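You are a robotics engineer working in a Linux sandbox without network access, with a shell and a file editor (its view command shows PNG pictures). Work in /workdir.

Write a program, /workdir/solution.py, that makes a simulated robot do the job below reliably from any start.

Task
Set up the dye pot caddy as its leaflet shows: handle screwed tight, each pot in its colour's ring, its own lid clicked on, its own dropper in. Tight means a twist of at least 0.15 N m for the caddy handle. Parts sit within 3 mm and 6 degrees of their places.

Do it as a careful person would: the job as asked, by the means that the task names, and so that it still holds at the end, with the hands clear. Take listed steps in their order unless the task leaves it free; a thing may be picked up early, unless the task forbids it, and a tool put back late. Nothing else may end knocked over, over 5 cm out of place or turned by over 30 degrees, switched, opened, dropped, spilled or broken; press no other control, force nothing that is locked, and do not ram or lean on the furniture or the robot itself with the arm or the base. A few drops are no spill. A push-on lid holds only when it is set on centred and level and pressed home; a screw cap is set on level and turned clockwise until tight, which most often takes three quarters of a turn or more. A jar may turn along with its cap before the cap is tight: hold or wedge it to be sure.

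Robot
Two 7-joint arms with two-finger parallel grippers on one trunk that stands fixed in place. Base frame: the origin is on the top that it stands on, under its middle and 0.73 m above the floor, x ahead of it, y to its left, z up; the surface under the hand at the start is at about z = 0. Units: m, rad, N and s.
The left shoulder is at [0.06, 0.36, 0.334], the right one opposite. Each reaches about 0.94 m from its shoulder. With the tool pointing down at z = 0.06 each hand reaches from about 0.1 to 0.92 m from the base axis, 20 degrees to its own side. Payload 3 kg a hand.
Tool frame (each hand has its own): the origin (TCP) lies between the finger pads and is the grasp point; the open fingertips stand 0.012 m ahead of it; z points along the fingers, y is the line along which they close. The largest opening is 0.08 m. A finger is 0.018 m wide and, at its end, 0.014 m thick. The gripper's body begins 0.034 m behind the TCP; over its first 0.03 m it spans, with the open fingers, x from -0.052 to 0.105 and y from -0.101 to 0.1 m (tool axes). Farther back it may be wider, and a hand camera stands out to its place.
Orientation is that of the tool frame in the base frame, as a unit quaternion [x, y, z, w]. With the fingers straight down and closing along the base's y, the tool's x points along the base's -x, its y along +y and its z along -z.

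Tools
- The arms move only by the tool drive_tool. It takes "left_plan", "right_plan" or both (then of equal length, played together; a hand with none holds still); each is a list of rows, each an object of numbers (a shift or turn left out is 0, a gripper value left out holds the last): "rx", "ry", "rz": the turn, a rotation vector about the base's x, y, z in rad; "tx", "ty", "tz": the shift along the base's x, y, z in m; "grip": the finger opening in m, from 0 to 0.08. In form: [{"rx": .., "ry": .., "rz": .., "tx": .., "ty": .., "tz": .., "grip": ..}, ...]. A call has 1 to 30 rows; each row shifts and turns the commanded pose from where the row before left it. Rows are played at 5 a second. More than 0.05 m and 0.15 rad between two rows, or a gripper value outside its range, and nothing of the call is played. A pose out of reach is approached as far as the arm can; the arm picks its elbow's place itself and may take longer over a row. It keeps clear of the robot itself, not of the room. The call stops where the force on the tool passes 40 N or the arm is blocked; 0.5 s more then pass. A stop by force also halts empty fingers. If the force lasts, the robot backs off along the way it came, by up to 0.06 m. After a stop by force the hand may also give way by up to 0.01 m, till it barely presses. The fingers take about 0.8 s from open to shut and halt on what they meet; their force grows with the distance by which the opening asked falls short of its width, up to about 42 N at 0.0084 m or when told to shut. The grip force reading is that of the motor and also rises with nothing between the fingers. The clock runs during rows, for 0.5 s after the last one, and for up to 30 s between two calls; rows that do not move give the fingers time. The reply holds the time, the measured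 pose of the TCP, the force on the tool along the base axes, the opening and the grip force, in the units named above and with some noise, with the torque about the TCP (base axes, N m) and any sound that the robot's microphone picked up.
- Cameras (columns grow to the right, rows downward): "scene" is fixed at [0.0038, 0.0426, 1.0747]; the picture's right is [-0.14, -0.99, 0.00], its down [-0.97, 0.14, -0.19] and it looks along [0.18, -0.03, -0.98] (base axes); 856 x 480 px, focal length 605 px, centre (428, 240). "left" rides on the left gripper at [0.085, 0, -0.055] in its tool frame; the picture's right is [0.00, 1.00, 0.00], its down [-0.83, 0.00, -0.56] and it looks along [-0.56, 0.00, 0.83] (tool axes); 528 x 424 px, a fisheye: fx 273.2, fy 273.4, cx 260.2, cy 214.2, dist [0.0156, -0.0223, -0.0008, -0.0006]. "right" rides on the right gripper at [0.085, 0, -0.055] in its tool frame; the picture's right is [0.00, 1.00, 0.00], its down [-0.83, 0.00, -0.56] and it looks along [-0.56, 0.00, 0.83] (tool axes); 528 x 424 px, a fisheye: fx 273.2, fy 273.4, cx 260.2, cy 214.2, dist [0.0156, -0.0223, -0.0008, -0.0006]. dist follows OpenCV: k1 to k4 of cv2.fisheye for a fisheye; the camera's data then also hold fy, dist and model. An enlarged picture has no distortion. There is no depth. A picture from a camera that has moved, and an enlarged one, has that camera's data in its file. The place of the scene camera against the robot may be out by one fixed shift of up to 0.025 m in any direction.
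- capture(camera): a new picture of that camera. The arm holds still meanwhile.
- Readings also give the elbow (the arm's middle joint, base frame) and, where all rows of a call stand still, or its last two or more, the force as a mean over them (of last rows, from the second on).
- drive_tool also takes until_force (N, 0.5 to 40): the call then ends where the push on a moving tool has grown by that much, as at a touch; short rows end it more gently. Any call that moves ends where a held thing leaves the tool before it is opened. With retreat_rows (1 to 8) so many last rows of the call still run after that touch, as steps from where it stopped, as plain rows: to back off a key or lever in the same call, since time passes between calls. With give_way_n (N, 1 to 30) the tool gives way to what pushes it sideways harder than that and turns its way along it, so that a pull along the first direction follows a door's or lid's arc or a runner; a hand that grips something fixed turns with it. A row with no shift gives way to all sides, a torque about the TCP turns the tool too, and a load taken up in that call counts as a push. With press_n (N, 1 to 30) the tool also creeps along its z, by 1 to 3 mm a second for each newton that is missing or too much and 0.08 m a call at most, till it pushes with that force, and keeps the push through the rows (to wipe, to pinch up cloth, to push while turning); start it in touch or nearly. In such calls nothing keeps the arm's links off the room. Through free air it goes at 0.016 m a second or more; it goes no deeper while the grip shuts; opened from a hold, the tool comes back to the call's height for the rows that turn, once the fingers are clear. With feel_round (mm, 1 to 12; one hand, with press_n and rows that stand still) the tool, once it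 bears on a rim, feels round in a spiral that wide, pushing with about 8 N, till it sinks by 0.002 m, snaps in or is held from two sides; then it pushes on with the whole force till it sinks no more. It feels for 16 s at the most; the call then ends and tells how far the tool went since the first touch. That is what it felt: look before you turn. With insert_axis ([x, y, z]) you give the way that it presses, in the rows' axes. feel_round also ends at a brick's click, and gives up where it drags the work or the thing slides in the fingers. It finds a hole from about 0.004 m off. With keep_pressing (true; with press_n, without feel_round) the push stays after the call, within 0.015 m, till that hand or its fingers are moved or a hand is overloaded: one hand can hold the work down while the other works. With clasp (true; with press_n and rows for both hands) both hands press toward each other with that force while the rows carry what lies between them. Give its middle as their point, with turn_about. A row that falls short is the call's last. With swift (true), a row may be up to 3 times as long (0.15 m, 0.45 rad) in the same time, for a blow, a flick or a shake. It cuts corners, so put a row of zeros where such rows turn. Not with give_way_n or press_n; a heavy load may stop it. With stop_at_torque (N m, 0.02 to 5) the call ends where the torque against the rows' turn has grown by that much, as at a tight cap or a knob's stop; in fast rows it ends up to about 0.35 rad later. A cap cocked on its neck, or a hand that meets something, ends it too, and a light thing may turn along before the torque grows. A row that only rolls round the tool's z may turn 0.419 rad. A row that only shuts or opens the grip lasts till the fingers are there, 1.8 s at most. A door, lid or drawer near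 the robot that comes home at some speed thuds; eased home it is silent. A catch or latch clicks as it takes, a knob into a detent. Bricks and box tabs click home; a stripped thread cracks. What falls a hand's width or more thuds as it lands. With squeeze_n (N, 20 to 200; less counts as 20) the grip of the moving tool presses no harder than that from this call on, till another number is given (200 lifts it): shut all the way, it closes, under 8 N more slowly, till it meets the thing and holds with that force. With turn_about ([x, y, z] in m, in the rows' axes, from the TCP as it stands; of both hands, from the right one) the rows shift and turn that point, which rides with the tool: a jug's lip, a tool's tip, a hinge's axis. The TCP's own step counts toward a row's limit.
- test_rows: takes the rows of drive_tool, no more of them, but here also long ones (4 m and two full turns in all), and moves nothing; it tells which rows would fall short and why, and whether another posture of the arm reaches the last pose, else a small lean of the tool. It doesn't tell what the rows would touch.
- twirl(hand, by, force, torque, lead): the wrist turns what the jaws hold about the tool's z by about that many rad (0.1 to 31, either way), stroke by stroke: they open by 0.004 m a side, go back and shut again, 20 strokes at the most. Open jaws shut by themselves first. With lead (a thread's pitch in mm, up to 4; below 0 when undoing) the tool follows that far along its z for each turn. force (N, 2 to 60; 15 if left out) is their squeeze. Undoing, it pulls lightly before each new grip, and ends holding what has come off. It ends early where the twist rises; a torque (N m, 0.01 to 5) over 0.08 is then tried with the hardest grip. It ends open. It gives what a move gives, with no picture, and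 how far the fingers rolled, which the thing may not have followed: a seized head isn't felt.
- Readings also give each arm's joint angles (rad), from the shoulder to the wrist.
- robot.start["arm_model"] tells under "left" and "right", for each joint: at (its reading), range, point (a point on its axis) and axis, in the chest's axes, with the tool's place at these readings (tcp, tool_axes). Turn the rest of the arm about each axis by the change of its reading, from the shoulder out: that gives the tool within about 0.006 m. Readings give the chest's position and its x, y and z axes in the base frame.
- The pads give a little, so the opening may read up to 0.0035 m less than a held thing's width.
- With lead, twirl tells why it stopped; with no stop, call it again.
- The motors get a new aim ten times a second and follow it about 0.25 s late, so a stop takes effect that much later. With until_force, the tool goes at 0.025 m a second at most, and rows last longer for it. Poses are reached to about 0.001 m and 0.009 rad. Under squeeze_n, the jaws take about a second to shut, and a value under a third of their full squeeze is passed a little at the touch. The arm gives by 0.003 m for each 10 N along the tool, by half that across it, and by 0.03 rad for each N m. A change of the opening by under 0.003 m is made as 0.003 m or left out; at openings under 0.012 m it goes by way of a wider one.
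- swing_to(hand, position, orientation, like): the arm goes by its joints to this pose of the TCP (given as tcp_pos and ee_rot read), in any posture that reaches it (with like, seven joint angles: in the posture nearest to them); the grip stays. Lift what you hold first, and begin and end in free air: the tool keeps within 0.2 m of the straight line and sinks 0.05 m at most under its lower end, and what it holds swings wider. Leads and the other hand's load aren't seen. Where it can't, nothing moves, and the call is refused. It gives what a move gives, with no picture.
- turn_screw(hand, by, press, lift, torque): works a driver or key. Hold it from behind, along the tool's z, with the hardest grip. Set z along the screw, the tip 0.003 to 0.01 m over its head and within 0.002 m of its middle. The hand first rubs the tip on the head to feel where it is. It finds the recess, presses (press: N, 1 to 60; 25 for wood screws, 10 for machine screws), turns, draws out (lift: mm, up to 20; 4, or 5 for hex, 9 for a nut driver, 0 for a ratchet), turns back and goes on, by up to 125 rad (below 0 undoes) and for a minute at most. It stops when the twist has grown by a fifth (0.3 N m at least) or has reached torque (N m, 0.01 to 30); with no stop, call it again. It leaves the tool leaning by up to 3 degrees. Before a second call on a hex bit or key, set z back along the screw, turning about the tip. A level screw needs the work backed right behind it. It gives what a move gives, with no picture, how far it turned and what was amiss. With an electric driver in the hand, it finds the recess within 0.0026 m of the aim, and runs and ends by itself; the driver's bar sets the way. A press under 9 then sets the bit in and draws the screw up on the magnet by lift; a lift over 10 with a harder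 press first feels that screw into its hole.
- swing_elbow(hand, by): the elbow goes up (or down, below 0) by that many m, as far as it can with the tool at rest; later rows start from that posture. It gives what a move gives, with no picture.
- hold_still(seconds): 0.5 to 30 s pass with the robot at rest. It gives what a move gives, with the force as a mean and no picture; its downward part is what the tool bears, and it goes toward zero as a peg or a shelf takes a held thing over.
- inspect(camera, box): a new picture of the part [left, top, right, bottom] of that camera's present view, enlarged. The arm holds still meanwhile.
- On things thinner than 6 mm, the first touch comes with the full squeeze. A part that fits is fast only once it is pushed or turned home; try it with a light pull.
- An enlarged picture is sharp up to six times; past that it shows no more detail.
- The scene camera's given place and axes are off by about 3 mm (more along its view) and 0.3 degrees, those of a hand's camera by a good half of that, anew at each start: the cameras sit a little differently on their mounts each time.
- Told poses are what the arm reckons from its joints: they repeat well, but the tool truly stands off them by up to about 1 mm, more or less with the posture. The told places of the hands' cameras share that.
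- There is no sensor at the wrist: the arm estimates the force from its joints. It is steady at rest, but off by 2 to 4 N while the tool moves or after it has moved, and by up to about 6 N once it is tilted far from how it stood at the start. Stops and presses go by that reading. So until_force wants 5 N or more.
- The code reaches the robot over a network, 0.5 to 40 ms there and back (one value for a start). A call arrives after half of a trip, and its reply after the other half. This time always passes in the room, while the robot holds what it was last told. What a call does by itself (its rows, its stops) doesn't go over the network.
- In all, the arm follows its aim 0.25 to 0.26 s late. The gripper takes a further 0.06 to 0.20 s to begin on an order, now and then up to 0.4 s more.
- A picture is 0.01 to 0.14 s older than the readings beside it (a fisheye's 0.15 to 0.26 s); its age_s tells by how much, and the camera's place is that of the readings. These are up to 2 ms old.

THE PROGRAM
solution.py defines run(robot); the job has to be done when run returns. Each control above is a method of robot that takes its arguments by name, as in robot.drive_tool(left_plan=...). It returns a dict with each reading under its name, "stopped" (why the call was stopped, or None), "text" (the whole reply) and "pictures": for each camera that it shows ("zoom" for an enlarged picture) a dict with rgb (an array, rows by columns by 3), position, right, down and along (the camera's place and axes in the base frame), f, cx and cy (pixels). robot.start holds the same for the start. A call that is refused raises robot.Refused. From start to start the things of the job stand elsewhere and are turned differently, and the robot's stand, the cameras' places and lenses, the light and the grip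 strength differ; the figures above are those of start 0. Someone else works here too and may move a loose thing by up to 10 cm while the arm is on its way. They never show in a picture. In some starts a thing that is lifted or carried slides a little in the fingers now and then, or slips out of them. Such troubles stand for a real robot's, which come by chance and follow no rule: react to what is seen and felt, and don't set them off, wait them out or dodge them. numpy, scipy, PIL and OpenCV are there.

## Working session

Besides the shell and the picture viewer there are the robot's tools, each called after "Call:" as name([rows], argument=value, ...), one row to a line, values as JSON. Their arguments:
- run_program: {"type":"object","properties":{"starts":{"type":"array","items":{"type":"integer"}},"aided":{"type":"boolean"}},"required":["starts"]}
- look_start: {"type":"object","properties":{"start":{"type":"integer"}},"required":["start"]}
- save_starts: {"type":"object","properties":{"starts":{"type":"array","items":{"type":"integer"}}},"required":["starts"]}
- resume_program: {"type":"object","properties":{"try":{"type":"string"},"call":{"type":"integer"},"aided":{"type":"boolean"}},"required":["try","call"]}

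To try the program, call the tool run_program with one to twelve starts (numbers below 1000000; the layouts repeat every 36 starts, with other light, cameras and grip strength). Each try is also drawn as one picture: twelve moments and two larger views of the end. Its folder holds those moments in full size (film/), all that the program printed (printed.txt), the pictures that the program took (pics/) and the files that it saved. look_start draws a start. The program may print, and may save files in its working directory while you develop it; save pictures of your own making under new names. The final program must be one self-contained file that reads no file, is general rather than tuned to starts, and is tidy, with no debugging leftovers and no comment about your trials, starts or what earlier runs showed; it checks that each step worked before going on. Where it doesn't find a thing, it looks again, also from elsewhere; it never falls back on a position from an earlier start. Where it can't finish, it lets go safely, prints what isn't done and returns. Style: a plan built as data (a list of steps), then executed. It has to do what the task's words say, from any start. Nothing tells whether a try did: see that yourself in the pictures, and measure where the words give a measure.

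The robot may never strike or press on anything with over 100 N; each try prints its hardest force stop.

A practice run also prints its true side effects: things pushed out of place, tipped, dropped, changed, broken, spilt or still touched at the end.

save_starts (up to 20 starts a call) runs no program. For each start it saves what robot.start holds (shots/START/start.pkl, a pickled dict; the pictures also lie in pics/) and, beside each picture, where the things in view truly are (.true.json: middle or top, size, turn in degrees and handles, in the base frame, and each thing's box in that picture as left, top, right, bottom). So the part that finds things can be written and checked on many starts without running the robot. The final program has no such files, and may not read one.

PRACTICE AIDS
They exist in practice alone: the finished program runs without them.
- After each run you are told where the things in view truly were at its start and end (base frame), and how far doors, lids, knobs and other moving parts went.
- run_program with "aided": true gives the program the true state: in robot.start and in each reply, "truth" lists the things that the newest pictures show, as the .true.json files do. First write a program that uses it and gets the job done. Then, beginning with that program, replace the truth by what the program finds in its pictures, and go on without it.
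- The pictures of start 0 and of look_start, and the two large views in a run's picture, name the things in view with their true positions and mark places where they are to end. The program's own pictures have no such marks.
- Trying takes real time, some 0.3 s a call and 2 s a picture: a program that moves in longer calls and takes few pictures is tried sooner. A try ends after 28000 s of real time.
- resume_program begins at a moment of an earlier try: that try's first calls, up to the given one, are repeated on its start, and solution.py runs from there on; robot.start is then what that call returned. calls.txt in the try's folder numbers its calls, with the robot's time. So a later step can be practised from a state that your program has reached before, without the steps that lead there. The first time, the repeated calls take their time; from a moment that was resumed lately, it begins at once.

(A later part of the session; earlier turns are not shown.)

```bash
cd /workdir; cat dev/mkresume.py; cat dev/tail_resume.py; sed -n 228,246p runs/042_start372/log.txt | cut -c1-170; sed -n 269,330p runs/042_start372/log.txt | grep -v "drive\|inspect\|capture" | cut -c1-170; for f in runs/038_start35{1,5,7,9} runs/041_start3{62,63,71} runs/042_start3{74,82}; do echo $f; grep -B2 -A4 "does not take the posture" $f/log.txt | cut -c1-120 | head -14; done
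```

```text
# usage: mkresume.py worldfile part_index hand [only]  -> dev/tail_resume.py
import sys,pickle,base64,glob,os
d=pickle.load(open(sys.argv[1],'rb')); d['first']=pickle.load(open(sorted(glob.glob(os.path.dirname(sys.argv[1])+'/world*.pkl'))[0],'rb'))['others']
open('/workdir/dev/tail_resume.py','w').write(f'''
import base64 as _b64
_plan_for = plan_for
def plan_for(job):
    d = _pk.loads(_b64.b64decode({base64.b64encode(pickle.dumps(d))!r})); W = job.world; _S['job'] = job
    for p, (pose, home) in zip(W.parts, d['parts']): p.pose, p.home = pose, home
    W.caddy, W.leaflet, W.block, W.others, W.strangers = d['caddy'], d['leaflet'], d['block'], d['others'], d['first']
    part = W.parts[{sys.argv[2]}]; part.pose, part.astray, part.home = None, True, False; job.hand = '{sys.argv[3]}'
    plan = _plan_for(job); plan[0].action = lambda: job.recover(False)
    plan[1].done = plan[2].done = W.handle.home
    return [s for s in plan if s.stage < 3 or str(part) in s.words] if {len(sys.argv) > 4} else plan
''')

import base64 as _b64
_plan_for = plan_for
def plan_for(job):
    d = _pk.loads(_b64.b64decode(b'gASVLycAAAAAAAB9lCiMBXBhcnRzlF2UKIwWbnVtcHkuX2NvcmUubXVsdGlhcnJheZSMDF9yZWNvbnN0cnVjdJSTlIwFbnVtcHmUjAduZGFycmF5lJOUSwCFlEMBYpSHlFKUKEsBSwRLBIaUaAaMBWR0eXBllJOUjAJmOJSJiIeUUpQoSwOMATyUTk5OSv////9K/////0sAdJRiiUOADkSuU2Nax7+BN0QrgXbvPwAAAAAAAAAAPimSfv6B1T+BN0QrgXbvvxBErlNjWse/AAAAAAAAAACXpER61C+DPwAAAAAAAAAAAAAAAAAAAAD////////vPzy1Vw6fkp0/AAAAAAAAAAAAAAAAAAAAAAAAAAAAAAAAAAAAAAAA8D+UdJRiiIaUToiGlGgFaAhLAIWUaAqHlFKUKEsBSwRLBIaUaBKJQ4AAAAAAAADwPwAAAAAAAAAAAAAAAAAAAACpg1jj7H7iPwAAAAAAAAAAAAAAAAAA8D8AAAAAAAAAAEq0RA8UWNE/AAAAAAAAAAAAAAAAAAAAAAAAAAAAAPA/eFamhqziGD8AAAAAAAAAAAAAAAAAAAAAAAAAAAAAAAAAAAAAAADwP5R0lGKJhpRoBWgISwCFlGgKh5RSlChLAUsESwSGlGgSiUOAAAAAAAAA8D8AAAAAAAAAAAAAAAAAAAAAi2mGb1dG0j8AAAAAAAAAAAAAAAAAAPA/AAAAAAAAAAB40XVqxezUvwAAAAAAAAAAAAAAAAAAAAAAAAAAAADwP7t1alCw8y6/AAAAAAAAAAAAAAAAAAAAAAAAAAAAAAAAAAAAAAAA8D+UdJRiiYaUaAVoCEsAhZRoCoeUUpQoSwFLBEsEhpRoEolDgAAAAAAAAPA/AAAAAAAAAAAAAAAAAAAAAPWzoDQ/394/AAAAAAAAAAAAAAAAAADwPwAAAAAAAAAAtta3G7OJ2j8AAAAAAAAAAAAAAAAAAAAAAAAAAAAA8D8td+4o/HFEPwAAAAAAAAAAAAAAAAAAAAAAAAAAAAAAAAAAAAAAAPA/lHSUYomGlGgFaAhLAIWUaAqHlFKUKEsBSwRLBIaUaBKJQ4AAAAAAAADwPwAAAAAAAAAAAAAAAAAAAAAxpP2m3TzLPwAAAAAAAAAAAAAAAAAA8D8AAAAAAAAAAAevGYt0rs4/AAAAAAAAAAAAAAAAAAAAAAAAAAAAAPA/vZ4mtaxEHj8AAAAAAAAAAAAAAAAAAAAAAAAAAAAAAAAAAAAAAADwP5R0lGKJhpRoBW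gISwCFlGgKh5RSlChLAUsESwSGlGgSiUOAAAAAAAAA8D8AAAAAAAAAAAAAAAAAAAAAxp7qDFONxD8AAAAAAAAAAAAAAAAAAPA/AAAAAAAAAADWDITFL0XOvwAAAAAAAAAAAAAAAAAAAAAAAAAAAADwP9q0KeNlZE4/AAAAAAAAAAAAAAAAAAAAAAAAAAAAAAAAAAAAAAAA8D+UdJRiiYaUaAVoCEsAhZRoCoeUUpQoSwFLBEsEhpRoEolDgAAAAAAAAPA/AAAAAAAAAAAAAAAAAAAAAMIxTOivhc4/AAAAAAAAAAAAAAAAAADwPwAAAAAAAAAAy486qxTz1j8AAAAAAAAAAAAAAAAAAAAAAAAAAAAA8D+kQn0COSIIvwAAAAAAAAAAAAAAAAAAAAAAAAAAAAAAAAAAAAAAAPA/lHSUYomGlGgFaAhLAIWUaAqHlFKUKEsBSwRLBIaUaBKJQ4AAAAAAAADwPwAAAAAAAAAAAAAAAAAAAABr3TnWXMK+PwAAAAAAAAAAAAAAAAAA8D8AAAAAAAAAAFaxgdUo2YM/AAAAAAAAAAAAAAAAAAAAAAAAAAAAAPA/0hNDk2svNz8AAAAAAAAAAAAAAAAAAAAAAAAAAAAAAAAAAAAAAADwP5R0lGKJhpRoBWgISwCFlGgKh5RSlChLAUsESwSGlGgSiUOAAAAAAAAA8D8AAAAAAAAAAAAAAAAAAAAAseHNl5W91z8AAAAAAAAAAAAAAAAAAPA/AAAAAAAAAADZd7jz0iLMPwAAAAAAAAAAAAAAAAAAAAAAAAAAAADwP4U8bqotUHg/AAAAAAAAAAAAAAAAAAAAAAAAAAAAAAAAAAAAAAAA8D+UdJRiiYaUaAVoCEsAhZRoCoeUUpQoSwFLBEsEhpRoEolDgAAAAAAAAPA/AAAAAAAAAAAAAAAAAAAAANZ/g+CXydc/AAAAAAAAAAAAAAAAAADwPwAAAAAAAAAAhl92IfkY1D8AAAAAAAAAAAAAAAAAAAAAAAAAAAAA8D+Jj6MHcRF2PwAAAAAAAAAAAAAAAAAAAAAAAAAAAAAAAAAAAAAAAPA/lHSUYomGlGgFaAhLAIWUaAqHlFKUKEsBSwRLBIaUaBKJQ4AAAAAAAADwPwAAAAAAAAAAAAAAAAAAAAAE8CKCyaTXPwAAAAAAAAAAAAAAAAAA8D8AAAAAAAAAAArmX7CN5sU/AAAAAAAAAAAAAAAAAAAAAAAAAAAAAPA/EDy1VF05eT8AAAAAAAAAAAAAAAAAAAAAAAAAAAAAAAAAAAAAAADwP5R0lGKJhpRoBWgISwCFlGgKh5RSlChLAUsESwSGlGgSiUOAAAAAAAAA8D8AAAAAAAAAAAAAAAAAAAAAx3gN7ra/1z8AAAAAAAAAAAAAAAAAAPA/AAAAAAAAAAA4kWED/ljRPwAAAAAAAAAAAAAAAAAAAAAAAAAAAADwP9I7NiEN9XQ/AAAAAAAAAAAAAAAAAAAAAAAAAAAAAAAAAAAAAAAA8D+UdJRiiYaUZYwFY2FkZHmUaAVoCEsAhZRoCoeUUpQoSwFLBEsEhpRoEolDgC5axjKQYcS/TuqZZXyX7z8AAAAAAAAAABpSUdqJa9U/TuqZZXyX778wWsYykGHEvwAAAAAAAAAAiqOX00SEhT8AAAAAAAAAAAAAAAAAAAAA////////7z9q8rHnvYtNPwAAAAAAAAAAAAAAAAAAAAAAAAAAAAAAAAAAAAAAAPA/lHSUYowHbGVhZmxldJRoBWgISwCFlGgKh5RSlChLAUsESwSGlGgSiUOAKAI0gfX/7z8FQ33oyOppPwAAAAAAAAAA1ft8tzGD3j8GQ33oyOppvygCNIH1/+8/AAAAAAAAAADWeu52Qh2OvwAAAAAAAAAAAAAAAAAAAAAAAAAAAADwP94+1zBJIje/AAAAAAAAAAAAAAAAAAAAAAAAAAAAAAAAAAAAAAAA8D+UdJRijAVibG9ja5RdlChHP9e9UKAAAABHP88MDqAAAABoA4wGc2NhbGFylJOUaA+MAmY4lImIh5RSlChLA2gTTk5OSv////9K/////0sAdJRiQwihjIXpyBeQP5SGlFKUaHdoekMIYPiUAP3+7z+UhpRSlGh3aHpDCLbz/VRxNbk/lIaUUpRod2h6QwjZzndS5QecP5SGlFKURwAAAAAAAAAARz+keuFHrhR7RwAAAAAAAAAAZYwGb3RoZXJzlF2UKF2UKGh3aHpDCGAl0zi3k+M/lIaUUpRod2h6QwhBorO4gLDvP5SGlFKUaHdoekMIAAAAAAAA8D+UhpRSlGh3aHpDCAAAAAAAAAAAlIaUUpRod2h6QwjYnVJ0eUjBP5SGlFKURz/ZmZmZmZmaRz9ok3S8an76Rz/Q9cKPXCj2aHdoekMIXN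3BUAhO4D+UhpRSlGVdlChod2h6QwhgJdM4t5PjP5SGlFKUaHdoekMISkme/53U67+UhpRSlGh3aHpDCAAAAAAAAPA/lIaUUpRod2h6QwgAAAAAAAAAAJSGlFKUaHdoekMI2J1SdHlIwT+UhpRSlEc/2ZmZmZmZmkc/aJN0vGp++kc/0PXCj1wo9mh3aHpDCFzdwVAITuA/lIaUUpRlXZQoRz/PN4mAAAAARz/noY0AAAAAaHdoekMI704z/2cL7z+UhpRSlGh3aHpDCCdVyOJsC88/lIaUUpRod2h6QwgAAAAAqNyUP5SGlFKUaHdoekMIAAAAoC9foz+UhpRSlEc/aJN0vGp++kc/qZmZmZmZmkcAAAAAAAAAAGVdlChHP9edskAAAABHv+DEm6AAAABod2h6QwgHXBQzJqaRPJSGlFKUaHdoekMIAAAAAAAA8D+UhpRSlGh3aHpDCAAAAACYbpI/lIaUUpRod2h6QwgAAAAAUriOP5SGlFKURz9ok3S8an76Rz+pmZmZmZmaRwAAAAAAAAAAZV2UKEc/0FHrgAAAAEc/5vnbIAAAAGh3aHpDCAdcFDMmppE8lIaUUpRod2h6QwgAAAAAAADwP5SGlFKUaHdoekMIAAAAAHiTiD+UhpRSlGh3aHpDCAAAAABTuI4/lIaUUpRHP2iTdLxqfvpHP7XCj1wo9cJHAAAAAAAAAABlXZQoRz/XnbJAAAAAR7/g3S8gAAAAaHdoekMIAAAAAAAA8D+UhpRSlGh3aHpDCAAAAAAAAAAAlIaUUpRod2h6QwgAAAAAlm6CP5SGlFKUaHdoekMIAAAAAFC4jj+UhpRSlEc/aJN0vGp++kc/tcKPXCj1wkcAAAAAAAAAAGVdlChHP9dsi0AAAABHv+DdLyAAAABod2h6QwgHXBQzJqaRPJSGlFKUaHdoekMIAAAAAAAA8D+UhpRSlGh3aHpDCAAAAABQuI4/lIaUUpRod2h6QwgAAAAAdJN4P5SGlFKURz9ok3S8an76aHdoekMIOIlBYOXQwj+UhpRSlEcAAAAAAAAAAGVdlChHP8hiTiAAAABHP+eyLSAAAABod2h6QwjNO39mnqDmP5SGlFKUaHdoekMIzDt/Zp6g5j+UhpRSlGh3aHpDCAAAAMDSjJM/lIaUUpRod2h6QwgAAAAA04yjP5SGlFKURz9ok3S8an76Rz+pmZmZmZmaRwAAAAAAAAAAZV2UKEc/zrhSAAAAAEe/4Em6YAAAAGh3aHpDCAdcFDMmppE8lIaUUpRod2h6QwgAAAAAAADwP5SGlFKUaHdoekMIAAAAAGDloD+UhpRSlGh3aHpDCAAAAABSuK4/lIaUUpRHP2iTdLxqfvpHP6mZmZmZmZpHAAAAAAAAAABlXZQoRz/MCDEgAAAAR7/jEm6gAAAAaHdoekMIB1wUMyamkTyUhpRSlGh3aHpDCAAAAAAAAPA/lIaUUpRod2h6QwgAAAAAdJOYP5SGlFKUaHdoekMIAAAAAAaBlT+UhpRSlEc/aJN0vGp++kc/qZmZmZmZmkcAAAAAAAAAAGVdlChHP9PGqAAAAABHP+ZmZoAAAABod2h6QwgHXBQzJqaRPJSGlFKUaHdoekMIAAAAAAAA8D+UhpRSlGh3aHpDCAAAAAB0k4g/lIaUUpRod2h6QwgAAAAAUriOP5SGlFKURz9ok3S8an76Rz+pmZmZmZmaRwAAAAAAAAAAZV2UKEc/yYk3YAAAAEc/5wYlAAAAAGh3aHpDCD+ni5+coOY/lIaUUpRod2h6QwifrHItoKDmP5SGlFKUaHdoekMIAAAAYOq4hT+UhpRSlGh3aHpDCAAAACC8YJE/lIaUUpRHP2iTdLxqfvpHP7XCj1wo9cJHAAAAAAAAAABlXZQoRz/P4S3gAAAAR7/gZyvAAAAAaHdoekMIa3YkMFjX7z+UhpRSlGh3aHpDCHazLwYXebk/lIaUUpRod2h6QwgAAAAgwEmqP5SGlFKUaHdoekMIAAAAwAlDnj+UhpRSlEc/aJN0vGp++kc/tcKPXCj1wkcAAAAAAAAAAGVdlChHP80vGwAAAABHv+JmZoAAAABod2h6QwhlFblGoKDmP5SGlFKUaHdoekMIZDpFhpyg5j+UhpRSlGh3aHpDCAAAAIAXEXo/lIaUUpRod2h6QwgAAABAuWBhP5SGlFKURz9ok3S8an76aHdoekMIVOOlm8QgsD+UhpRSlEcAAAAAAAAAAGVdlChHP9Qo9cAAAABHP+YcrAAAAABod2h6QwgHXBQzJqaRPJSGlFKUaHdoekMIAAAAAAAA8D+UhpRSlGh3aHpDCAAAAABwk2g/lIaUUpRod2h6QwgAAAAAmG6CP5SGlFKURz9ok3S8an76aHdoekMIVOOlm8QgsD+Uhp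RSlEcAAAAAAAAAAGVdlChHP83ztkAAAABHv+AYk4AAAABod2h6QwgHXBQzJqaRPJSGlFKUaHdoekMIAAAAAAAA8D+UhpRSlGh3aHpDCAAAAACaboI/lIaUUpRod2h6QwgAAAAAdZOIP5SGlFKURz9ok3S8an76aHdoekMI0SLb+X5qvD+UhpRSlEcAAAAAAAAAAGVdlChHP9GmDWAAAABHv+C22EAAAABod2h6QwgZGRauqq3vP5SGlFKUaHdoekMIcEh2+RQawj+UhpRSlGh3aHpDCAAAAKCI75o/lIaUUpRod2h6QwgAAABgTIKQP5SGlFKURz9ok3S8an76aHdoekMIOIlBYOXQwj+UhpRSlEcAAAAAAAAAAGVdlChHP9OVgQAAAABHP+i0OWAAAABod2h6QwgHXBQzJqaRPJSGlFKUaHdoekMIAAAAAAAA8D+UhpRSlGh3aHpDCAAAAAB0k5g/lIaUUpRod2h6QwgAAACAl26iP5SGlFKURz9ok3S8an76Rz+pmZmZmZmaRwAAAAAAAAAAZV2UKEc/05WBAAAAAEc/6LQ5YAAAAGh3aHpDCAdcFDMmppE8lIaUUpRod2h6QwgAAAAAAADwP5SGlFKUaHdoekMIAAAAAHSTmD+UhpRSlGh3aHpDCAAAAICXbqI/lIaUUpRHP2iTdLxqfvpHP7XCj1wo9cJHAAAAAAAAAABlXZQoRz/TxqgAAAAARz/otDlgAAAAaHdoekMIB1wUMyamkTyUhpRSlGh3aHpDCAAAAAAAAPA/lIaUUpRod2h6QwgAAAAAdJOYP5SGlFKUaHdoekMIAAAAgGDloD+UhpRSlEc/aJN0vGp++mh3aHpDCDiJQWDl0MI/lIaUUpRHAAAAAAAAAABlXZQoRz/PvtmgAAAARz/lMsQgAAAAaHdoekMI+1+/uuw87z+UhpRSlGh3aHpDCJQIkRBfxMs/lIaUUpRod2h6QwgAAABgVqiXP5SGlFKUaHdoekMIAAAAwFf9qj+UhpRSlEc/aJN0vGp++kc/qZmZmZmZmkcAAAAAAAAAAGVdlChHP9OVgQAAAABHv+can8AAAABod2h6QwgHXBQzJqaRPJSGlFKUaHdoekMIAAAAAAAA8D+UhpRSlGh3aHpDCAAAAADP97M/lIaUUpRod2h6QwgAAACAl26yP5SGlFKURz9ok3S8an76Rz+pmZmZmZmaRwAAAAAAAAAAZV2UKEc/0GD0gAAAAEc/5LtbIAAAAGh3aHpDCPtfv7rsPO8/lIaUUpRod2h6QwiUCJEQX8TLP5SGlFKUaHdoekMIAAAAgCH+kj+UhpRSlGh3aHpDCAAAAGB606I/lIaUUpRHP2iTdLxqfvpHP7XCj1wo9cJHAAAAAAAAAABlXZQoRz/UKPXAAAAAR7/nGp/AAAAAaHdoekMIB1wUMyamkTyUhpRSlGh3aHpDCAAAAAAAAPA/lIaUUpRod2h6QwgAAAAAz/ezP5SGlFKUaHdoekMIAAAAgMQgsD+UhpRSlEc/aJN0vGp++kc/tcKPXCj1wkcAAAAAAAAAAGVdlChHP9Qo9aAAAABHv+can8AAAABod2h6QwgAAAAAAADwP5SGlFKUaHdoekMIAAAAAAAAAACUhpRSlGh3aHpDCAAAAMAaL60/lIaUUpRod2h6QwgAAADAzvezP5SGlFKURz9ok3S8an76aHdoekMIOIlBYOXQwj+UhpRSlEcAAAAAAAAAAGVdlChHP9EZa2AAAABHP+RD8iAAAABod2h6Qwhro936ZwvvP5SGlFKUaHdoekMILgIjKG0Lzz+UhpRSlGh3aHpDCAAAAGCo3IQ/lIaUUpRod2h6QwgAAAAgqdyUP5SGlFKURz9ok3S8an76aHdoekMISOF6FK5HwT+UhpRSlEcAAAAAAAAAAGVdlChHP9SLQ4AAAABHv+NcKQAAAABod2h6QwgHXBQzJqaRPJSGlFKUaHdoekMIAAAAAAAA8D+UhpRSlGh3aHpDCAAAAABg5aA/lIaUUpRod2h6QwgAAAAA46WbP5SGlFKURz9ok3S8an76Rz+pmZmZmZmaRwAAAAAAAAAAZV2UKEc/1ItDoAAAAEe/4rAgwAAAAGh3aHpDCAdcFDMmppE8lIaUUpRod2h6QwgAAAAAAADwP5SGlFKUaHdoekMIAAAAAHSTiD+UhpRSlGh3aHpDCAAAAAAGgZU/lIaUUpRHP2iTdLxqfvpHP7XCj1wo9cJHAAAAAAAAAABlXZQoRz/VHrhAAAAAR7/ifvngAAAAaHdoekMIB1wUMyamkTyUhpRSlGh3aHpDCAAAAAAAAPA/lIaUUpRod2h6QwgAAAAAcJN4P5SGlFKUaHdoekMIAAAAAHaTiD+UhpRSlEc/aJN0vGp++mh3aHpDCN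Ei2/l+arw/lIaUUpRHAAAAAAAAAABlZYwEaGFuZJSMBGxlZnSUjAZ0dXJuZWSUaHdoekMIaysWpEsLM0CUhpRSlIwFZmlyc3SUXZQoXZQoaHdoekMIQO24oB2S4z+UhpRSlGh3aHpDCLBem1BYse8/lIaUUpRod2h6QwgAAAAAAADwP5SGlFKUaHdoekMIAAAAAAAAAACUhpRSlGh3aHpDCNidUnR5SME/lIaUUpRHP9mZmZmZmZpHP2iTdLxqfvpHP9D1wo9cKPZod2h6Qwhc3cFQCE7gP5SGlFKUZV2UKGh3aHpDCEDtuKAdkuM/lIaUUpRod2h6QwjbjLZnxtPrv5SGlFKUaHdoekMIAAAAAAAA8D+UhpRSlGh3aHpDCAAAAAAAAAAAlIaUUpRod2h6QwjYnVJ0eUjBP5SGlFKURz/ZmZmZmZmaRz9ok3S8an76Rz/Q9cKPXCj2aHdoekMIXN3BUAhO4D+UhpRSlGVdlChHP889UeAAAABHP+ebxMAAAABod2h6QwjvTjP/ZwvvP5SGlFKUaHdoekMIJ1XI4mwLzz+UhpRSlGh3aHpDCAAAAACo3JQ/lIaUUpRod2h6QwgAAAAg0f+iP5SGlFKURz9ok3S8an76Rz+pmZmZmZmaRwAAAAAAAAAAZV2UKEc/152yQAAAAEe/4MSboAAAAGh3aHpDCAdcFDMmppE8lIaUUpRod2h6QwgAAAAAAADwP5SGlFKUaHdoekMIAAAAAJhukj+UhpRSlGh3aHpDCAAAAABSuI4/lIaUUpRHP2iTdLxqfvpHP6mZmZmZmZpHAAAAAAAAAABlXZQoRz/QIMSgAAAARz/m+dsgAAAAaHdoekMIB1wUMyamkTyUhpRSlGh3aHpDCAAAAAAAAPA/lIaUUpRod2h6QwgAAAAAeJOIP5SGlFKUaHdoekMIAAAAAJhukj+UhpRSlEc/aJN0vGp++kc/tcKPXCj1wkcAAAAAAAAAAGVdlChHP9edskAAAABHv+DdLyAAAABod2h6QwgAAAAAAADwP5SGlFKUaHdoekMIAAAAAAAAAACUhpRSlGh3aHpDCAAAAACWboI/lIaUUpRod2h6QwgAAAAAULiOP5SGlFKURz9ok3S8an76Rz+1wo9cKPXCRwAAAAAAAAAAZV2UKEc/14oJAAAAAEe/4OIZYAAAAGh3aHpDCF3LxVkPPdQ/lIaUUpRod2h6QwgnGoK/nVvuP5SGlFKUaHdoekMIAAAAYL4kjT+UhpRSlGh3aHpDCAAAAMBxfIE/lIaUUpRHP2iTdLxqfvpod2h6Qwg4iUFg5dDCP5SGlFKURwAAAAAAAAAAZV2UKEc/yDEnAAAAAEc/541P4AAAAGh3aHpDCKvi86kmn+w/lIaUUpRod2h6Qwh+0+80Ip/cP5SGlFKUaHdoekMIAAAAIED7lT+UhpRSlGh3aHpDCAAAAEBmS6U/lIaUUpRHP2iTdLxqfvpHP6mZmZmZmZpHAAAAAAAAAABlXZQoRz/OuFIAAAAAR7/gSbpgAAAAaHdoekMIB1wUMyamkTyUhpRSlGh3aHpDCAAAAAAAAPA/lIaUUpRod2h6QwgAAAAAYOWgP5SGlFKUaHdoekMIAAAAAFK4rj+UhpRSlEc/aJN0vGp++kc/qZmZmZmZmkcAAAAAAAAAAGVdlChHP8wIMSAAAABHv+MSbqAAAABod2h6QwgHXBQzJqaRPJSGlFKUaHdoekMIAAAAAAAA8D+UhpRSlGh3aHpDCAAAAAB0k5g/lIaUUpRod2h6QwgAAAAABoGVP5SGlFKURz9ok3S8an76Rz+pmZmZmZmaRwAAAAAAAAAAZV2UKEc/08aoAAAAAEc/5k3TAAAAAGh3aHpDCAdcFDMmppE8lIaUUpRod2h6QwgAAAAAAADwP5SGlFKUaHdoekMIAAAAAFS4jj+UhpRSlGh3aHpDCAAAAABSuI4/lIaUUpRHP2iTdLxqfvpHP6mZmZmZmZpHAAAAAAAAAABlXZQoRz/KHKwAAAAARz/m+dsgAAAAaHdoekMIB1wUMyamkTyUhpRSlGh3aHpDCAAAAAAAAPA/lIaUUpRod2h6QwgAAAAAeJOIP5SGlFKUaHdoekMIAAAAgJdukj+UhpRSlEc/aJN0vGp++kc/tcKPXCj1wkcAAAAAAAAAAGVdlChHP8/q6cAAAABHv+Bm7YAAAABod2h6QwhrdiQwWNfvP5SGlFKUaHdoekMIdrMvBhd5uT+UhpRSlGh3aHpDCAAAAOCfIqo/lIaUUpRod2h6QwgAAADACUOeP5SGlFKURz9ok3S8an76Rz+1wo9cKPXCRwAAAAAAAAAAZV2UKEc/0/fOwAAAAEc/5gQYgAAAAGh3aHpDCAdcFDMmppE8lIaUUpRod2h6QwgAAA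AAAADwP5SGlFKUaHdoekMIAAAAAHiTeD+UhpRSlGh3aHpDCAAAAAB0k3g/lIaUUpRHP2iTdLxqfvpHP7XCj1wo9cJHAAAAAAAAAABlXZQoRz/N87ZAAAAAR7/gGJOAAAAAaHdoekMIB1wUMyamkTyUhpRSlGh3aHpDCAAAAAAAAPA/lIaUUpRod2h6QwgAAAAAmm6CP5SGlFKUaHdoekMIAAAAAHWTiD+UhpRSlEc/aJN0vGp++mh3aHpDCNEi2/l+arw/lIaUUpRHAAAAAAAAAABlXZQoRz/Rpg1gAAAAR7/gtthAAAAAaHdoekMIGRkWrqqt7z+UhpRSlGh3aHpDCHBIdvkUGsI/lIaUUpRod2h6QwgAAACgiO+aP5SGlFKUaHdoekMIAAAAYEyCkD+UhpRSlEc/aJN0vGp++mh3aHpDCDiJQWDl0MI/lIaUUpRHAAAAAAAAAABlXZQoRz/TlYEAAAAARz/otDlAAAAAaHdoekMIB1wUMyamkTyUhpRSlGh3aHpDCAAAAAAAAPA/lIaUUpRod2h6QwgAAADAc5OYP5SGlFKUaHdoekMIAAAAQJduoj+UhpRSlEc/aJN0vGp++kc/qZmZmZmZmkcAAAAAAAAAAGVdlChHP9OVgQAAAABHP+i0OUAAAABod2h6QwgHXBQzJqaRPJSGlFKUaHdoekMIAAAAAAAA8D+UhpRSlGh3aHpDCAAAAMBzk5g/lIaUUpRod2h6QwgAAABAl26iP5SGlFKURz9ok3S8an76Rz+1wo9cKPXCRwAAAAAAAAAAZV2UKEc/08an4AAAAEc/6LQ5QAAAAGh3aHpDCAdcFDMmppE8lIaUUpRod2h6QwgAAAAAAADwP5SGlFKUaHdoekMIAAAAwHOTmD+UhpRSlGh3aHpDCAAAAEBg5aA/lIaUUpRHP2iTdLxqfvpod2h6Qwg4iUFg5dDCP5SGlFKURwAAAAAAAAAAZV2UKEc/z700QAAAAEc/5TjfIAAAAGh3aHpDCG9V8KXqYO8/lIaUUpRod2h6QwiHRX/rVhrJP5SGlFKUaHdoekMIAAAAQIOzmD+UhpRSlGh3aHpDCAAAACBxHKs/lIaUUpRHP2iTdLxqfvpHP6mZmZmZmZpHAAAAAAAAAABlXZQoRz/TlYEAAAAAR7/nGp/AAAAAaHdoekMIB1wUMyamkTyUhpRSlGh3aHpDCAAAAAAAAPA/lIaUUpRod2h6QwgAAADAzvezP5SGlFKUaHdoekMIAAAAQJdusj+UhpRSlEc/aJN0vGp++kc/qZmZmZmZmkcAAAAAAAAAAGVdlChHP9BomwAAAABHP+S9C8AAAABod2h6QwhvVfCl6mDvP5SGlFKUaHdoekMIh0V/61YayT+UhpRSlGh3aHpDCAAAAMBsR5M/lIaUUpRod2h6QwgAAAAgMa2iP5SGlFKURz9ok3S8an76Rz+1wo9cKPXCRwAAAAAAAAAAZV2UKEc/0/fO4AAAAEe/5xqfwAAAAGh3aHpDCAdcFDMmppE8lIaUUpRod2h6QwgAAAAAAADwP5SGlFKUaHdoekMIAAAAAM/3sz+UhpRSlGh3aHpDCAAAAABSuK4/lIaUUpRHP2iTdLxqfvpHP7XCj1wo9cJHAAAAAAAAAABlXZQoRz/UKPWgAAAAR7/nGp/AAAAAaHdoekMIAAAAAAAA8D+UhpRSlGh3aHpDCAAAAAAAAAAAlIaUUpRod2h6QwgAAADAGi+tP5SGlFKUaHdoekMIAAAAwM73sz+UhpRSlEc/aJN0vGp++mh3aHpDCDiJQWDl0MI/lIaUUpRHAAAAAAAAAABlXZQoRz/RId7gAAAARz/kRfKAAAAAaHdoekMIb1Xwpepg7z+UhpRSlGh3aHpDCIdFf+tWGsk/lIaUUpRod2h6QwgAAAAgW7CFP5SGlFKUaHdoekMIAAAAQOR7lD+UhpRSlEc/aJN0vGp++mh3aHpDCEjhehSuR8E/lIaUUpRHAAAAAAAAAABlXZQoRz/UWhzAAAAAR7/jXCkAAAAAaHdoekMIB1wUMyamkTyUhpRSlGh3aHpDCAAAAAAAAPA/lIaUUpRod2h6QwgAAAAAYOWgP5SGlFKUaHdoekMIAAAAAHWTmD+UhpRSlEc/aJN0vGp++kc/qZmZmZmZmkcAAAAAAAAAAGVdlChHP9SLQ6AAAABHv+KwIMAAAABod2h6QwgHXBQzJqaRPJSGlFKUaHdoekMIAAAAAAAA8D+UhpRSlGh3aHpDCAAAAAB0k4g/lIaUUpRod2h6QwgAAAAABoGVP5SGlFKURz9ok3S8an76Rz+1wo9cKPXCRwAAAAAAAAAAZV2UKEc/1R64QAAAAEe/4n754AAAAGh3aHpDCAdcFDMmppE8lIaUUpRod2h6QwgAAA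AAAADwP5SGlFKUaHdoekMIAAAAAHCTeD+UhpRSlGh3aHpDCAAAAAB2k4g/lIaUUpRHP2iTdLxqfvpod2h6QwjRItv5fmq8P5SGlFKURwAAAAAAAAAAZWV1Lg==')); W = job.world; _S['job'] = job
    for p, (pose, home) in zip(W.parts, d['parts']): p.pose, p.home = pose, home
    W.caddy, W.leaflet, W.block, W.others, W.strangers = d['caddy'], d['leaflet'], d['block'], d['others'], d['first']
    part = W.parts[2]; part.pose, part.astray, part.home = None, True, False; job.hand = 'left'
    plan = _plan_for(job); plan[0].action = lambda: job.recover(False)
    plan[1].done = plan[2].done = W.handle.home
    return [s for s in plan if s.stage < 3 or str(part) in s.words] if True else plan
 198  316.2 fit_part ========== red pot
 198  316.2 take red pot 2210 options
 199  323.4     drive l [0 0 0 0 0 0]  -> p [ 0.3896 -0.0139  0.2238] F [-1.  0.  1.] gap 0.0735   
 200  325.5     swing l dq 0.01  -> p [ 0.4148 -0.2862  0.1247] F [-0.  0.  1.] gap 0.0735   
 201  325.5     test_rows l  
 201  325.5 take_stance left yaw -75 tilt -10 roll 0 cost 1.10 q [ 0.96  0.75  0.12  1.56 -0.06  0.67 -0.22] 
 203  326.6     capture l  
 204  326.6     inspect l {'box': [187, 121, 328, 262]} 
 204  326.6 look_at red pot moved 1.0   score 0.85
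 205  328.3     drive l [ 0.0007 -0.0063 -0.0354 -0.0003 -0.0003 -0.0015]  -> p [ 0.4161 -0.2929  0.0892] F [-1.  0.  1.] gap 0.0735   
 206  331.4     drive l [ 0.0014 -0.0068 -0.0433 -0.0003 -0.0003 -0.0015] {'until_force': 9} -> p [ 0.4169 -0.2992  0.0463] F [0. 0. 0.] gap 0.0735   
 207  331.4     inspect l {'box': [158, 181, 361, 384]} 
 207  331.4 look_at red pot moved 0.6   score 0.85
 208  333.6     drive l [0 0 0 0 0 0] {'squeeze_n': 25} -> p [ 0.417  -0.2993  0.0464] F [ 0. -0.  0.] gap 0.0497   
 209  335.3     drive l [-0.0031  0.013   0.0783 -0.0003 -0.0001  0.0013]  -> p [ 0.4141 -0.2865  0.1245] F [-2. -0.  0.] gap 0.0497   
 210  335.3     inspect l {'box': [148, 163, 369, 384]} 
 210  335.3 look_in_hand by [0. 0. 0.] swing 0.0 lean 0.0   score 0.89 0.88 0.56 0.38 0.34 0.30 0.26 0.89
 210  335.3 take True 
 211  338.0     swing l dq 0.16  -> p [ 0.5031 -0.0435  0.3189] F [0. 0. 1.] gap 0.0497   
 227  361.4 recover !!!!!!
 227  361.4 put_down back
 228  364.3     swing l dq 0.03  -> p [ 0.4833 -0.2417  0.3484] F [-1. -1.  1.] gap 0.0497   
 229  365.5     swing l dq 0.02  -> p [ 0.4171 -0.2992  0.1951] F [-0. -0.  0.] gap 0.0497   
 230  365.5     test_rows l  
 230  365.5 take_stance left yaw -75 tilt -10 roll -0 cost 0.22 q [ 0.97  0.68  0.12  1.48 -0.04  0.82 -0.22] 
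 231  365.5 look_in_hand by [0. 0. 0.] swing 0.0 lean 0.1   score 0.89 0.89 0.55 0.38 0.34 0.30 0.25 0.89
 237  375.9     swing l dq 0.01  -> p [ 0.4957 -0.0309  0.2607] F [0. 0. 0.] gap 0.0796   
 238  378.8     swing l dq 0.01  -> p [0.4008 0.5398 0.3203] F [-1. -1.  0.] gap 0.0796   
 241  381.5     swing l dq 0.03  -> p [0.4811 0.3393 0.3299] F [-0.  2.  0.] gap 0.0796   
 244  384.9     swing l dq 0.07  -> p [0.44   0.0405 0.35  ] F [0. 0. 1.] gap 0.0796   
 247  387.3     swing l dq 0.03  -> p [0.3001 0.1003 0.3306] F [-2.  0. -1.] gap 0.0796   
 250  390.0     swing l dq 0.03  -> p [0.3879 0.325  0.3337] F [-2.  0.  0.] gap 0.0796   
 251  392.6     swing l dq 0.04  -> p [0.2091 0.8692 0.4971] F [-1.  0.  0.] gap 0.0796   
 253  397.1     swing r dq 0.01  -> p [ 0.4    -0.5394  0.3196] F [-1. -1. -3.] gap 0.0796   
 256  399.9     swing r dq 0.04  -> p [ 0.4799 -0.3395  0.3302] F [ 0.  0. -2.] gap 0.0796   
 259  402.7     swing r dq 0.07  -> p [ 0.4399 -0.0394  0.3504] F [ 0. -1. -3.] gap 0.0796   
 262  405.1     swing r dq 0.04  -> p [ 0.3002 -0.0995  0.3305] F [-1.  0. -3.] gap 0.0796   
 264  406.1 survey wH:H rP:[ 0.418 -0.299] yP:[0.112 0.188] gP:[ 0.302 -0.178] bP:[0.248 0.17 ] rL:[0.171 0.066] yL:[ 0.334 -0.272] gL:[0.244 0.393] bL:[ 0.325 -0.373] rD
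 264  406.1 fit_part ========== red pot
 264  406.1 take red pot 2223 options
 266  423.6     swing r dq 0.05  -> p [ 0.4323 -0.2978  0.1239] F [-2. -0. -3.] gap 0.0736   
 267  423.6     test_rows r  
 267  423.6 take_stance right yaw 8 tilt 10 roll 0 cost 0.95 q [ 0.25 -0.   -0.09  2.68  0.01  0.64  0.03] 
 268  423.6 look_at red pot moved 0.7   score 0.91
 271  428.4 look_at red pot moved 0.5   score 0.83
 274  432.4 look_in_hand by [0. 0. 0.] swing 0.0 lean 0.3   score 0.78 0.78 0.64 0.58 0.48 0.45 0.46 0.68
 274  432.4 take True 
 275  434.9     swing r dq 0.07  -> p [ 0.494  -0.0376  0.2461] F [ 0. -1. -3.] gap 0.0501   
 276  436.4     swing r dq 0.02  -> p [0.4304 0.0615 0.1951] F [ 0. -1. -1.] gap 0.0501   
 277  436.4     test_rows r  
 277  436.4 take_stance right yaw -261 tilt 10 roll -0 cost 0.35 q [ 0.82  0.27  0.06  2.06 -0.19  0.93 -0.73] 
 280  437.5 look_in_hand by [0. 0. 0.] swing 0.0 lean 0.3   score 0.85 0.65 0.63 0.54 0.54 0.51 0.49 0.65
 281  437.5 look_at_caddy [ 0.387  -0.0121  0.0001] -81.0   score 0.96
runs/038_start351
 224  329.9     swing r dq 0.35  -> p [0.3175 0.0704 0.22  ] F [-0.  1.  0.] gap 0.0799   
 225  331.2     swing r dq 0.35  -> p [0.3175 0.0704 0.22  ] F [-0.  1.  0.] gap 0.0799   
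 225  331.2 travel TROUBLE the arm does not take the posture asked for
 226  332.7     swing r dq 0.02  -> p [0.3526 0.0797 0.2203] F [-2. -1. -0.] gap 0.0799   
 227  332.7     inspect r {'box': [167, 102, 360, 295]} 
 228  334.8     swing r dq 0.07  -> p [0.388  0.1405 0.2194] F [-0. -0.  0.] gap 0.0799   
 229  334.8     inspect r {'box': [177, 119, 344, 286]} 
runs/038_start355
 322  453.4     swing r dq 0.22  -> p [ 0.4479 -0.0704  0.1951] F [ 1. -1. -0.] gap 0.0166   
 323  454.4     swing r dq 0.22  -> p [ 0.4479 -0.0704  0.1951] F [ 1. -1. -0.] gap 0.0166   
 323  454.4 travel TROUBLE the arm does not take the posture asked for
 324  455.5     swing r dq 0.25  -> p [ 0.4479 -0.0704  0.1951] F [ 1. -1. -0.] gap 0.0166   
 325  456.6     swing r dq 0.25  -> p [ 0.4479 -0.0704  0.1951] F [ 1. -1. -0.] gap 0.0166   
 326  457.7     swing r dq 0.25  -> p [ 0.4479 -0.0704  0.1951] F [ 1. -1. -0.] gap 0.0166   
 327  458.8     swing r dq 0.25  -> p [ 0.4479 -0.0704  0.1951] F [ 1. -1. -0.] gap 0.0166   
 327  458.8 travel TROUBLE the arm does not take the posture asked for
 328  461.0     swing r dq 0.08  -> p [ 0.4473 -0.0708  0.1949] F [ 1. -1.  0.] gap 0.0166   
 329  461.0     test_rows r  
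 329  461.0 take_stance right yaw -169 tilt -10 roll -0 cost 0.20 q [ 0.41  0.09  0.21  2.32  0.07  0.9  -2.76] 
 331  462.0     capture r  
--
 396  547.0     swing l dq 0.34  -> p [0.466  0.1777 0.1706] F [-0.  1. -1.] gap 0.04   
runs/038_start357
 386  551.1     swing r dq 0.24  -> p [ 0.2739 -0.0685  0.1059] F [ 1.  2. -0.] gap 0.0403   
 387  552.3     swing r dq 0.24  -> p [ 0.2739 -0.0685  0.1059] F [ 1.  2. -0.] gap 0.0403   
 387  552.3 travel TROUBLE the arm does not take the posture asked for
 388  553.4     swing r dq 0.22  -> p [ 0.2747 -0.0699  0.1057] F [1. 0. 0.] gap 0.0403   
 389  554.5     swing r dq 0.22  -> p [ 0.2747 -0.0699  0.1057] F [1. 0. 0.] gap 0.0403   
 390  555.6     swing r dq 0.22  -> p [ 0.2747 -0.0699  0.1057] F [1. 0. 0.] gap 0.0403   
 391  556.6     swing r dq 0.22  -> p [ 0.2747 -0.0699  0.1057] F [1. 0. 0.] gap 0.0403   
 391  556.6 travel TROUBLE the arm does not take the posture asked for
 392  558.7     swing r dq 0.07  -> p [ 0.274  -0.0685  0.1055] F [ 0.  0. -0.] gap 0.0403   
 393  558.7     test_rows r  
 393  558.7 take_stance right yaw -150 tilt -10 roll 0 cost 0.93 q [-0.1   0.03  1.02  2.74  0.08  0.55 -2.82] 
 395  559.8     capture r  
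runs/038_start359
 397  569.7     swing l dq 0.02  -> p [ 0.2236 -0.1861  0.1289] F [ 3. -1.  0.] gap 0.0308   
 397  569.7    REFUSED swing_to was refused: it found no way there; nothing moved
 397  569.7 travel TROUBLE the arm does not take the posture asked for
 398  571.2     swing l dq 0.05  -> p [ 0.1019 -0.2366  0.109 ] F [ 3. -0. -1.] gap 0.0308   
 399  571.2     test_rows l  
 399  571.2 take_stance left yaw -120 tilt -30 roll 0 cost 3.36 q [ 0.82  0.55  0.68  2.28  0.42  0.01 -1.15] 
 400  572.8     drive l [-0.0002  0.0003 -0.0357 -0.0012 -0.0007 -0.0021]  -> p [ 0.1015 -0.2359  0.0734] F [ 1. -0. -0.
runs/041_start362
 305  455.8     swing l dq 0.25  -> p [ 0.1963 -0.1192  0.2204] F [0. 0. 2.] gap 0.0795   
 306  456.9     swing l dq 0.25  -> p [ 0.1963 -0.1192  0.2204] F [0. 0. 2.] gap 0.0795   
 306  456.9 travel TROUBLE the arm does not take the posture asked for
 307  459.8     swing l dq 0.03  -> p [0.5968 0.396  0.5095] F [0. 1. 1.] gap 0.0795   
 308  461.7     swing l dq 0.04  -> p [0.206  0.8693 0.4968] F [-0.  2.  2.] gap 0.0795   
 309  464.1     swing r dq 0.01  -> p [ 0.4036 -0.2138  0.5143] F [-1. -1. -0.] gap 0.0799   
 310  466.4     swing r dq 0.01  -> p [ 0.196  -0.1187  0.2196] F [ 1. -0. -1.] gap 0.0799   
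runs/041_start363
 157  249.1     swing r dq 0.20  -> p [ 0.2019 -0.2438  0.103 ] F [0. 0. 0.] gap 0.0738   
 158  250.1     swing r dq 0.20  -> p [ 0.2019 -0.2438  0.103 ] F [-0.  0.  0.] gap 0.0738   
 158  250.1 travel TROUBLE the arm does not take the posture asked for
 158  250.1 take_stance NONE of 11 
 158  250.1 take False 
 158  250.1 take red pot 7 options
 159  252.4     swing r dq 0.06  -> p [ 0.205  -0.2503  0.1029] F [ 0.  2. -0.] gap 0.0738   
--
 191  322.8     swing l dq 0.05  -> p [ 0.4247 -0.1689  0.3256] F [ 1.  0. -0.] gap 0.0738   
 191  322.8    REFUSED swing_to was refused: it found no way there; nothing moved
 191  322.8 travel TROUBLE the arm does not take the posture asked for
 192  324.7     swing l dq 0.01  -> p [ 0.176  -0.2585  0.1215] F [2. 1. 2.] gap 0.0738   
 193  324.7     test_rows l  SHORT row 4, 5 (row 4: the arm would meet the robot's body; short by 0.015 m and 0.0 rad; n
 194  325.9     swing l dq 0.02  -> p [ 0.1768 -0.2581  0.1217] F [0. 0. 0.] gap 0.0738   
runs/041_start371
 301  447.6     swing r dq 0.24  -> p [ 0.258  -0.4364  0.0897] F [ 4. -1. -1.] gap 0.04   
 302  448.7     swing r dq 0.24  -> p [ 0.258  -0.4364  0.0897] F [ 4. -1. -1.] gap 0.04   
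 302  448.7 travel TROUBLE the arm does not take the posture asked for
 303  449.8     swing r dq 0.21  -> p [ 0.258  -0.4364  0.0897] F [ 4. -1. -1.] gap 0.04   
 304  450.8     swing r dq 0.21  -> p [ 0.258  -0.4364  0.0897] F [ 4. -1. -1.] gap 0.04   
 305  451.8     swing r dq 0.21  -> p [ 0.258  -0.4364  0.0897] F [ 4. -1. -1.] gap 0.04   
 306  452.9     swing r dq 0.21  -> p [ 0.258  -0.4364  0.0897] F [ 4. -1. -1.] gap 0.04   
 306  452.9 travel TROUBLE the arm does not take the posture asked for
 307  453.9     swing r dq 0.00  -> p [ 0.2631 -0.4355  0.0851] F [ 2. -1.  0.] gap 0.04   
 308  453.9     test_rows r  
 308  453.9 take_stance right yaw 8 tilt 45 roll 0 cost 2.47 q [-0.02  0.09 -0.17  2.79 -0.25  1.04 -0.11] 
 310  454.9     capture r  
runs/042_start374
 462  652.0     swing l dq 0.22  -> p [ 0.2679 -0.0797  0.1949] F [-4.  0.  0.] gap 0.0205   
 463  653.2     swing l dq 0.22  -> p [ 0.2679 -0.0797  0.1949] F [-4.  0.  0.] gap 0.0205   
 463  653.2 travel TROUBLE the arm does not take the posture asked for
 464  654.5     swing l dq 0.02  -> p [ 0.2683 -0.0798  0.1952] F [-3.  0. -0.] gap 0.0205   
 465  654.5     test_rows l  
 465  654.5 take_stance left yaw 7 tilt -2 roll 1 cost 0.66 q [ 0.36  0.04  0.78  2.43 -0.1   0.68  1.33] 
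 467  655.5     capture l  
runs/042_start382
  34   60.0     swing r dq 0.22  -> p [ 0.3675 -0.2629  0.0927] F [-0.  1.  1.] gap 0.0338   
  35   61.1     swing r dq 0.22  -> p [ 0.3675 -0.2629  0.0927] F [-0.  1.  1.] gap 0.0338   
  35   61.1 travel TROUBLE the arm does not take the posture asked for
  36   62.2     swing r dq 0.16  -> p [ 0.3745 -0.2654  0.0921] F [-1.  0. -0.] gap 0.0338   
  37   62.2     test_rows r  
  37   62.2 take_stance right yaw 78 tilt -25 roll 18 cost 1.58 q [ 0.11  0.03  0.04  2.79  0.92  0.67 -1.97] 
  38   62.2     inspect r {'box': [141, 44, 377, 280]} 
```

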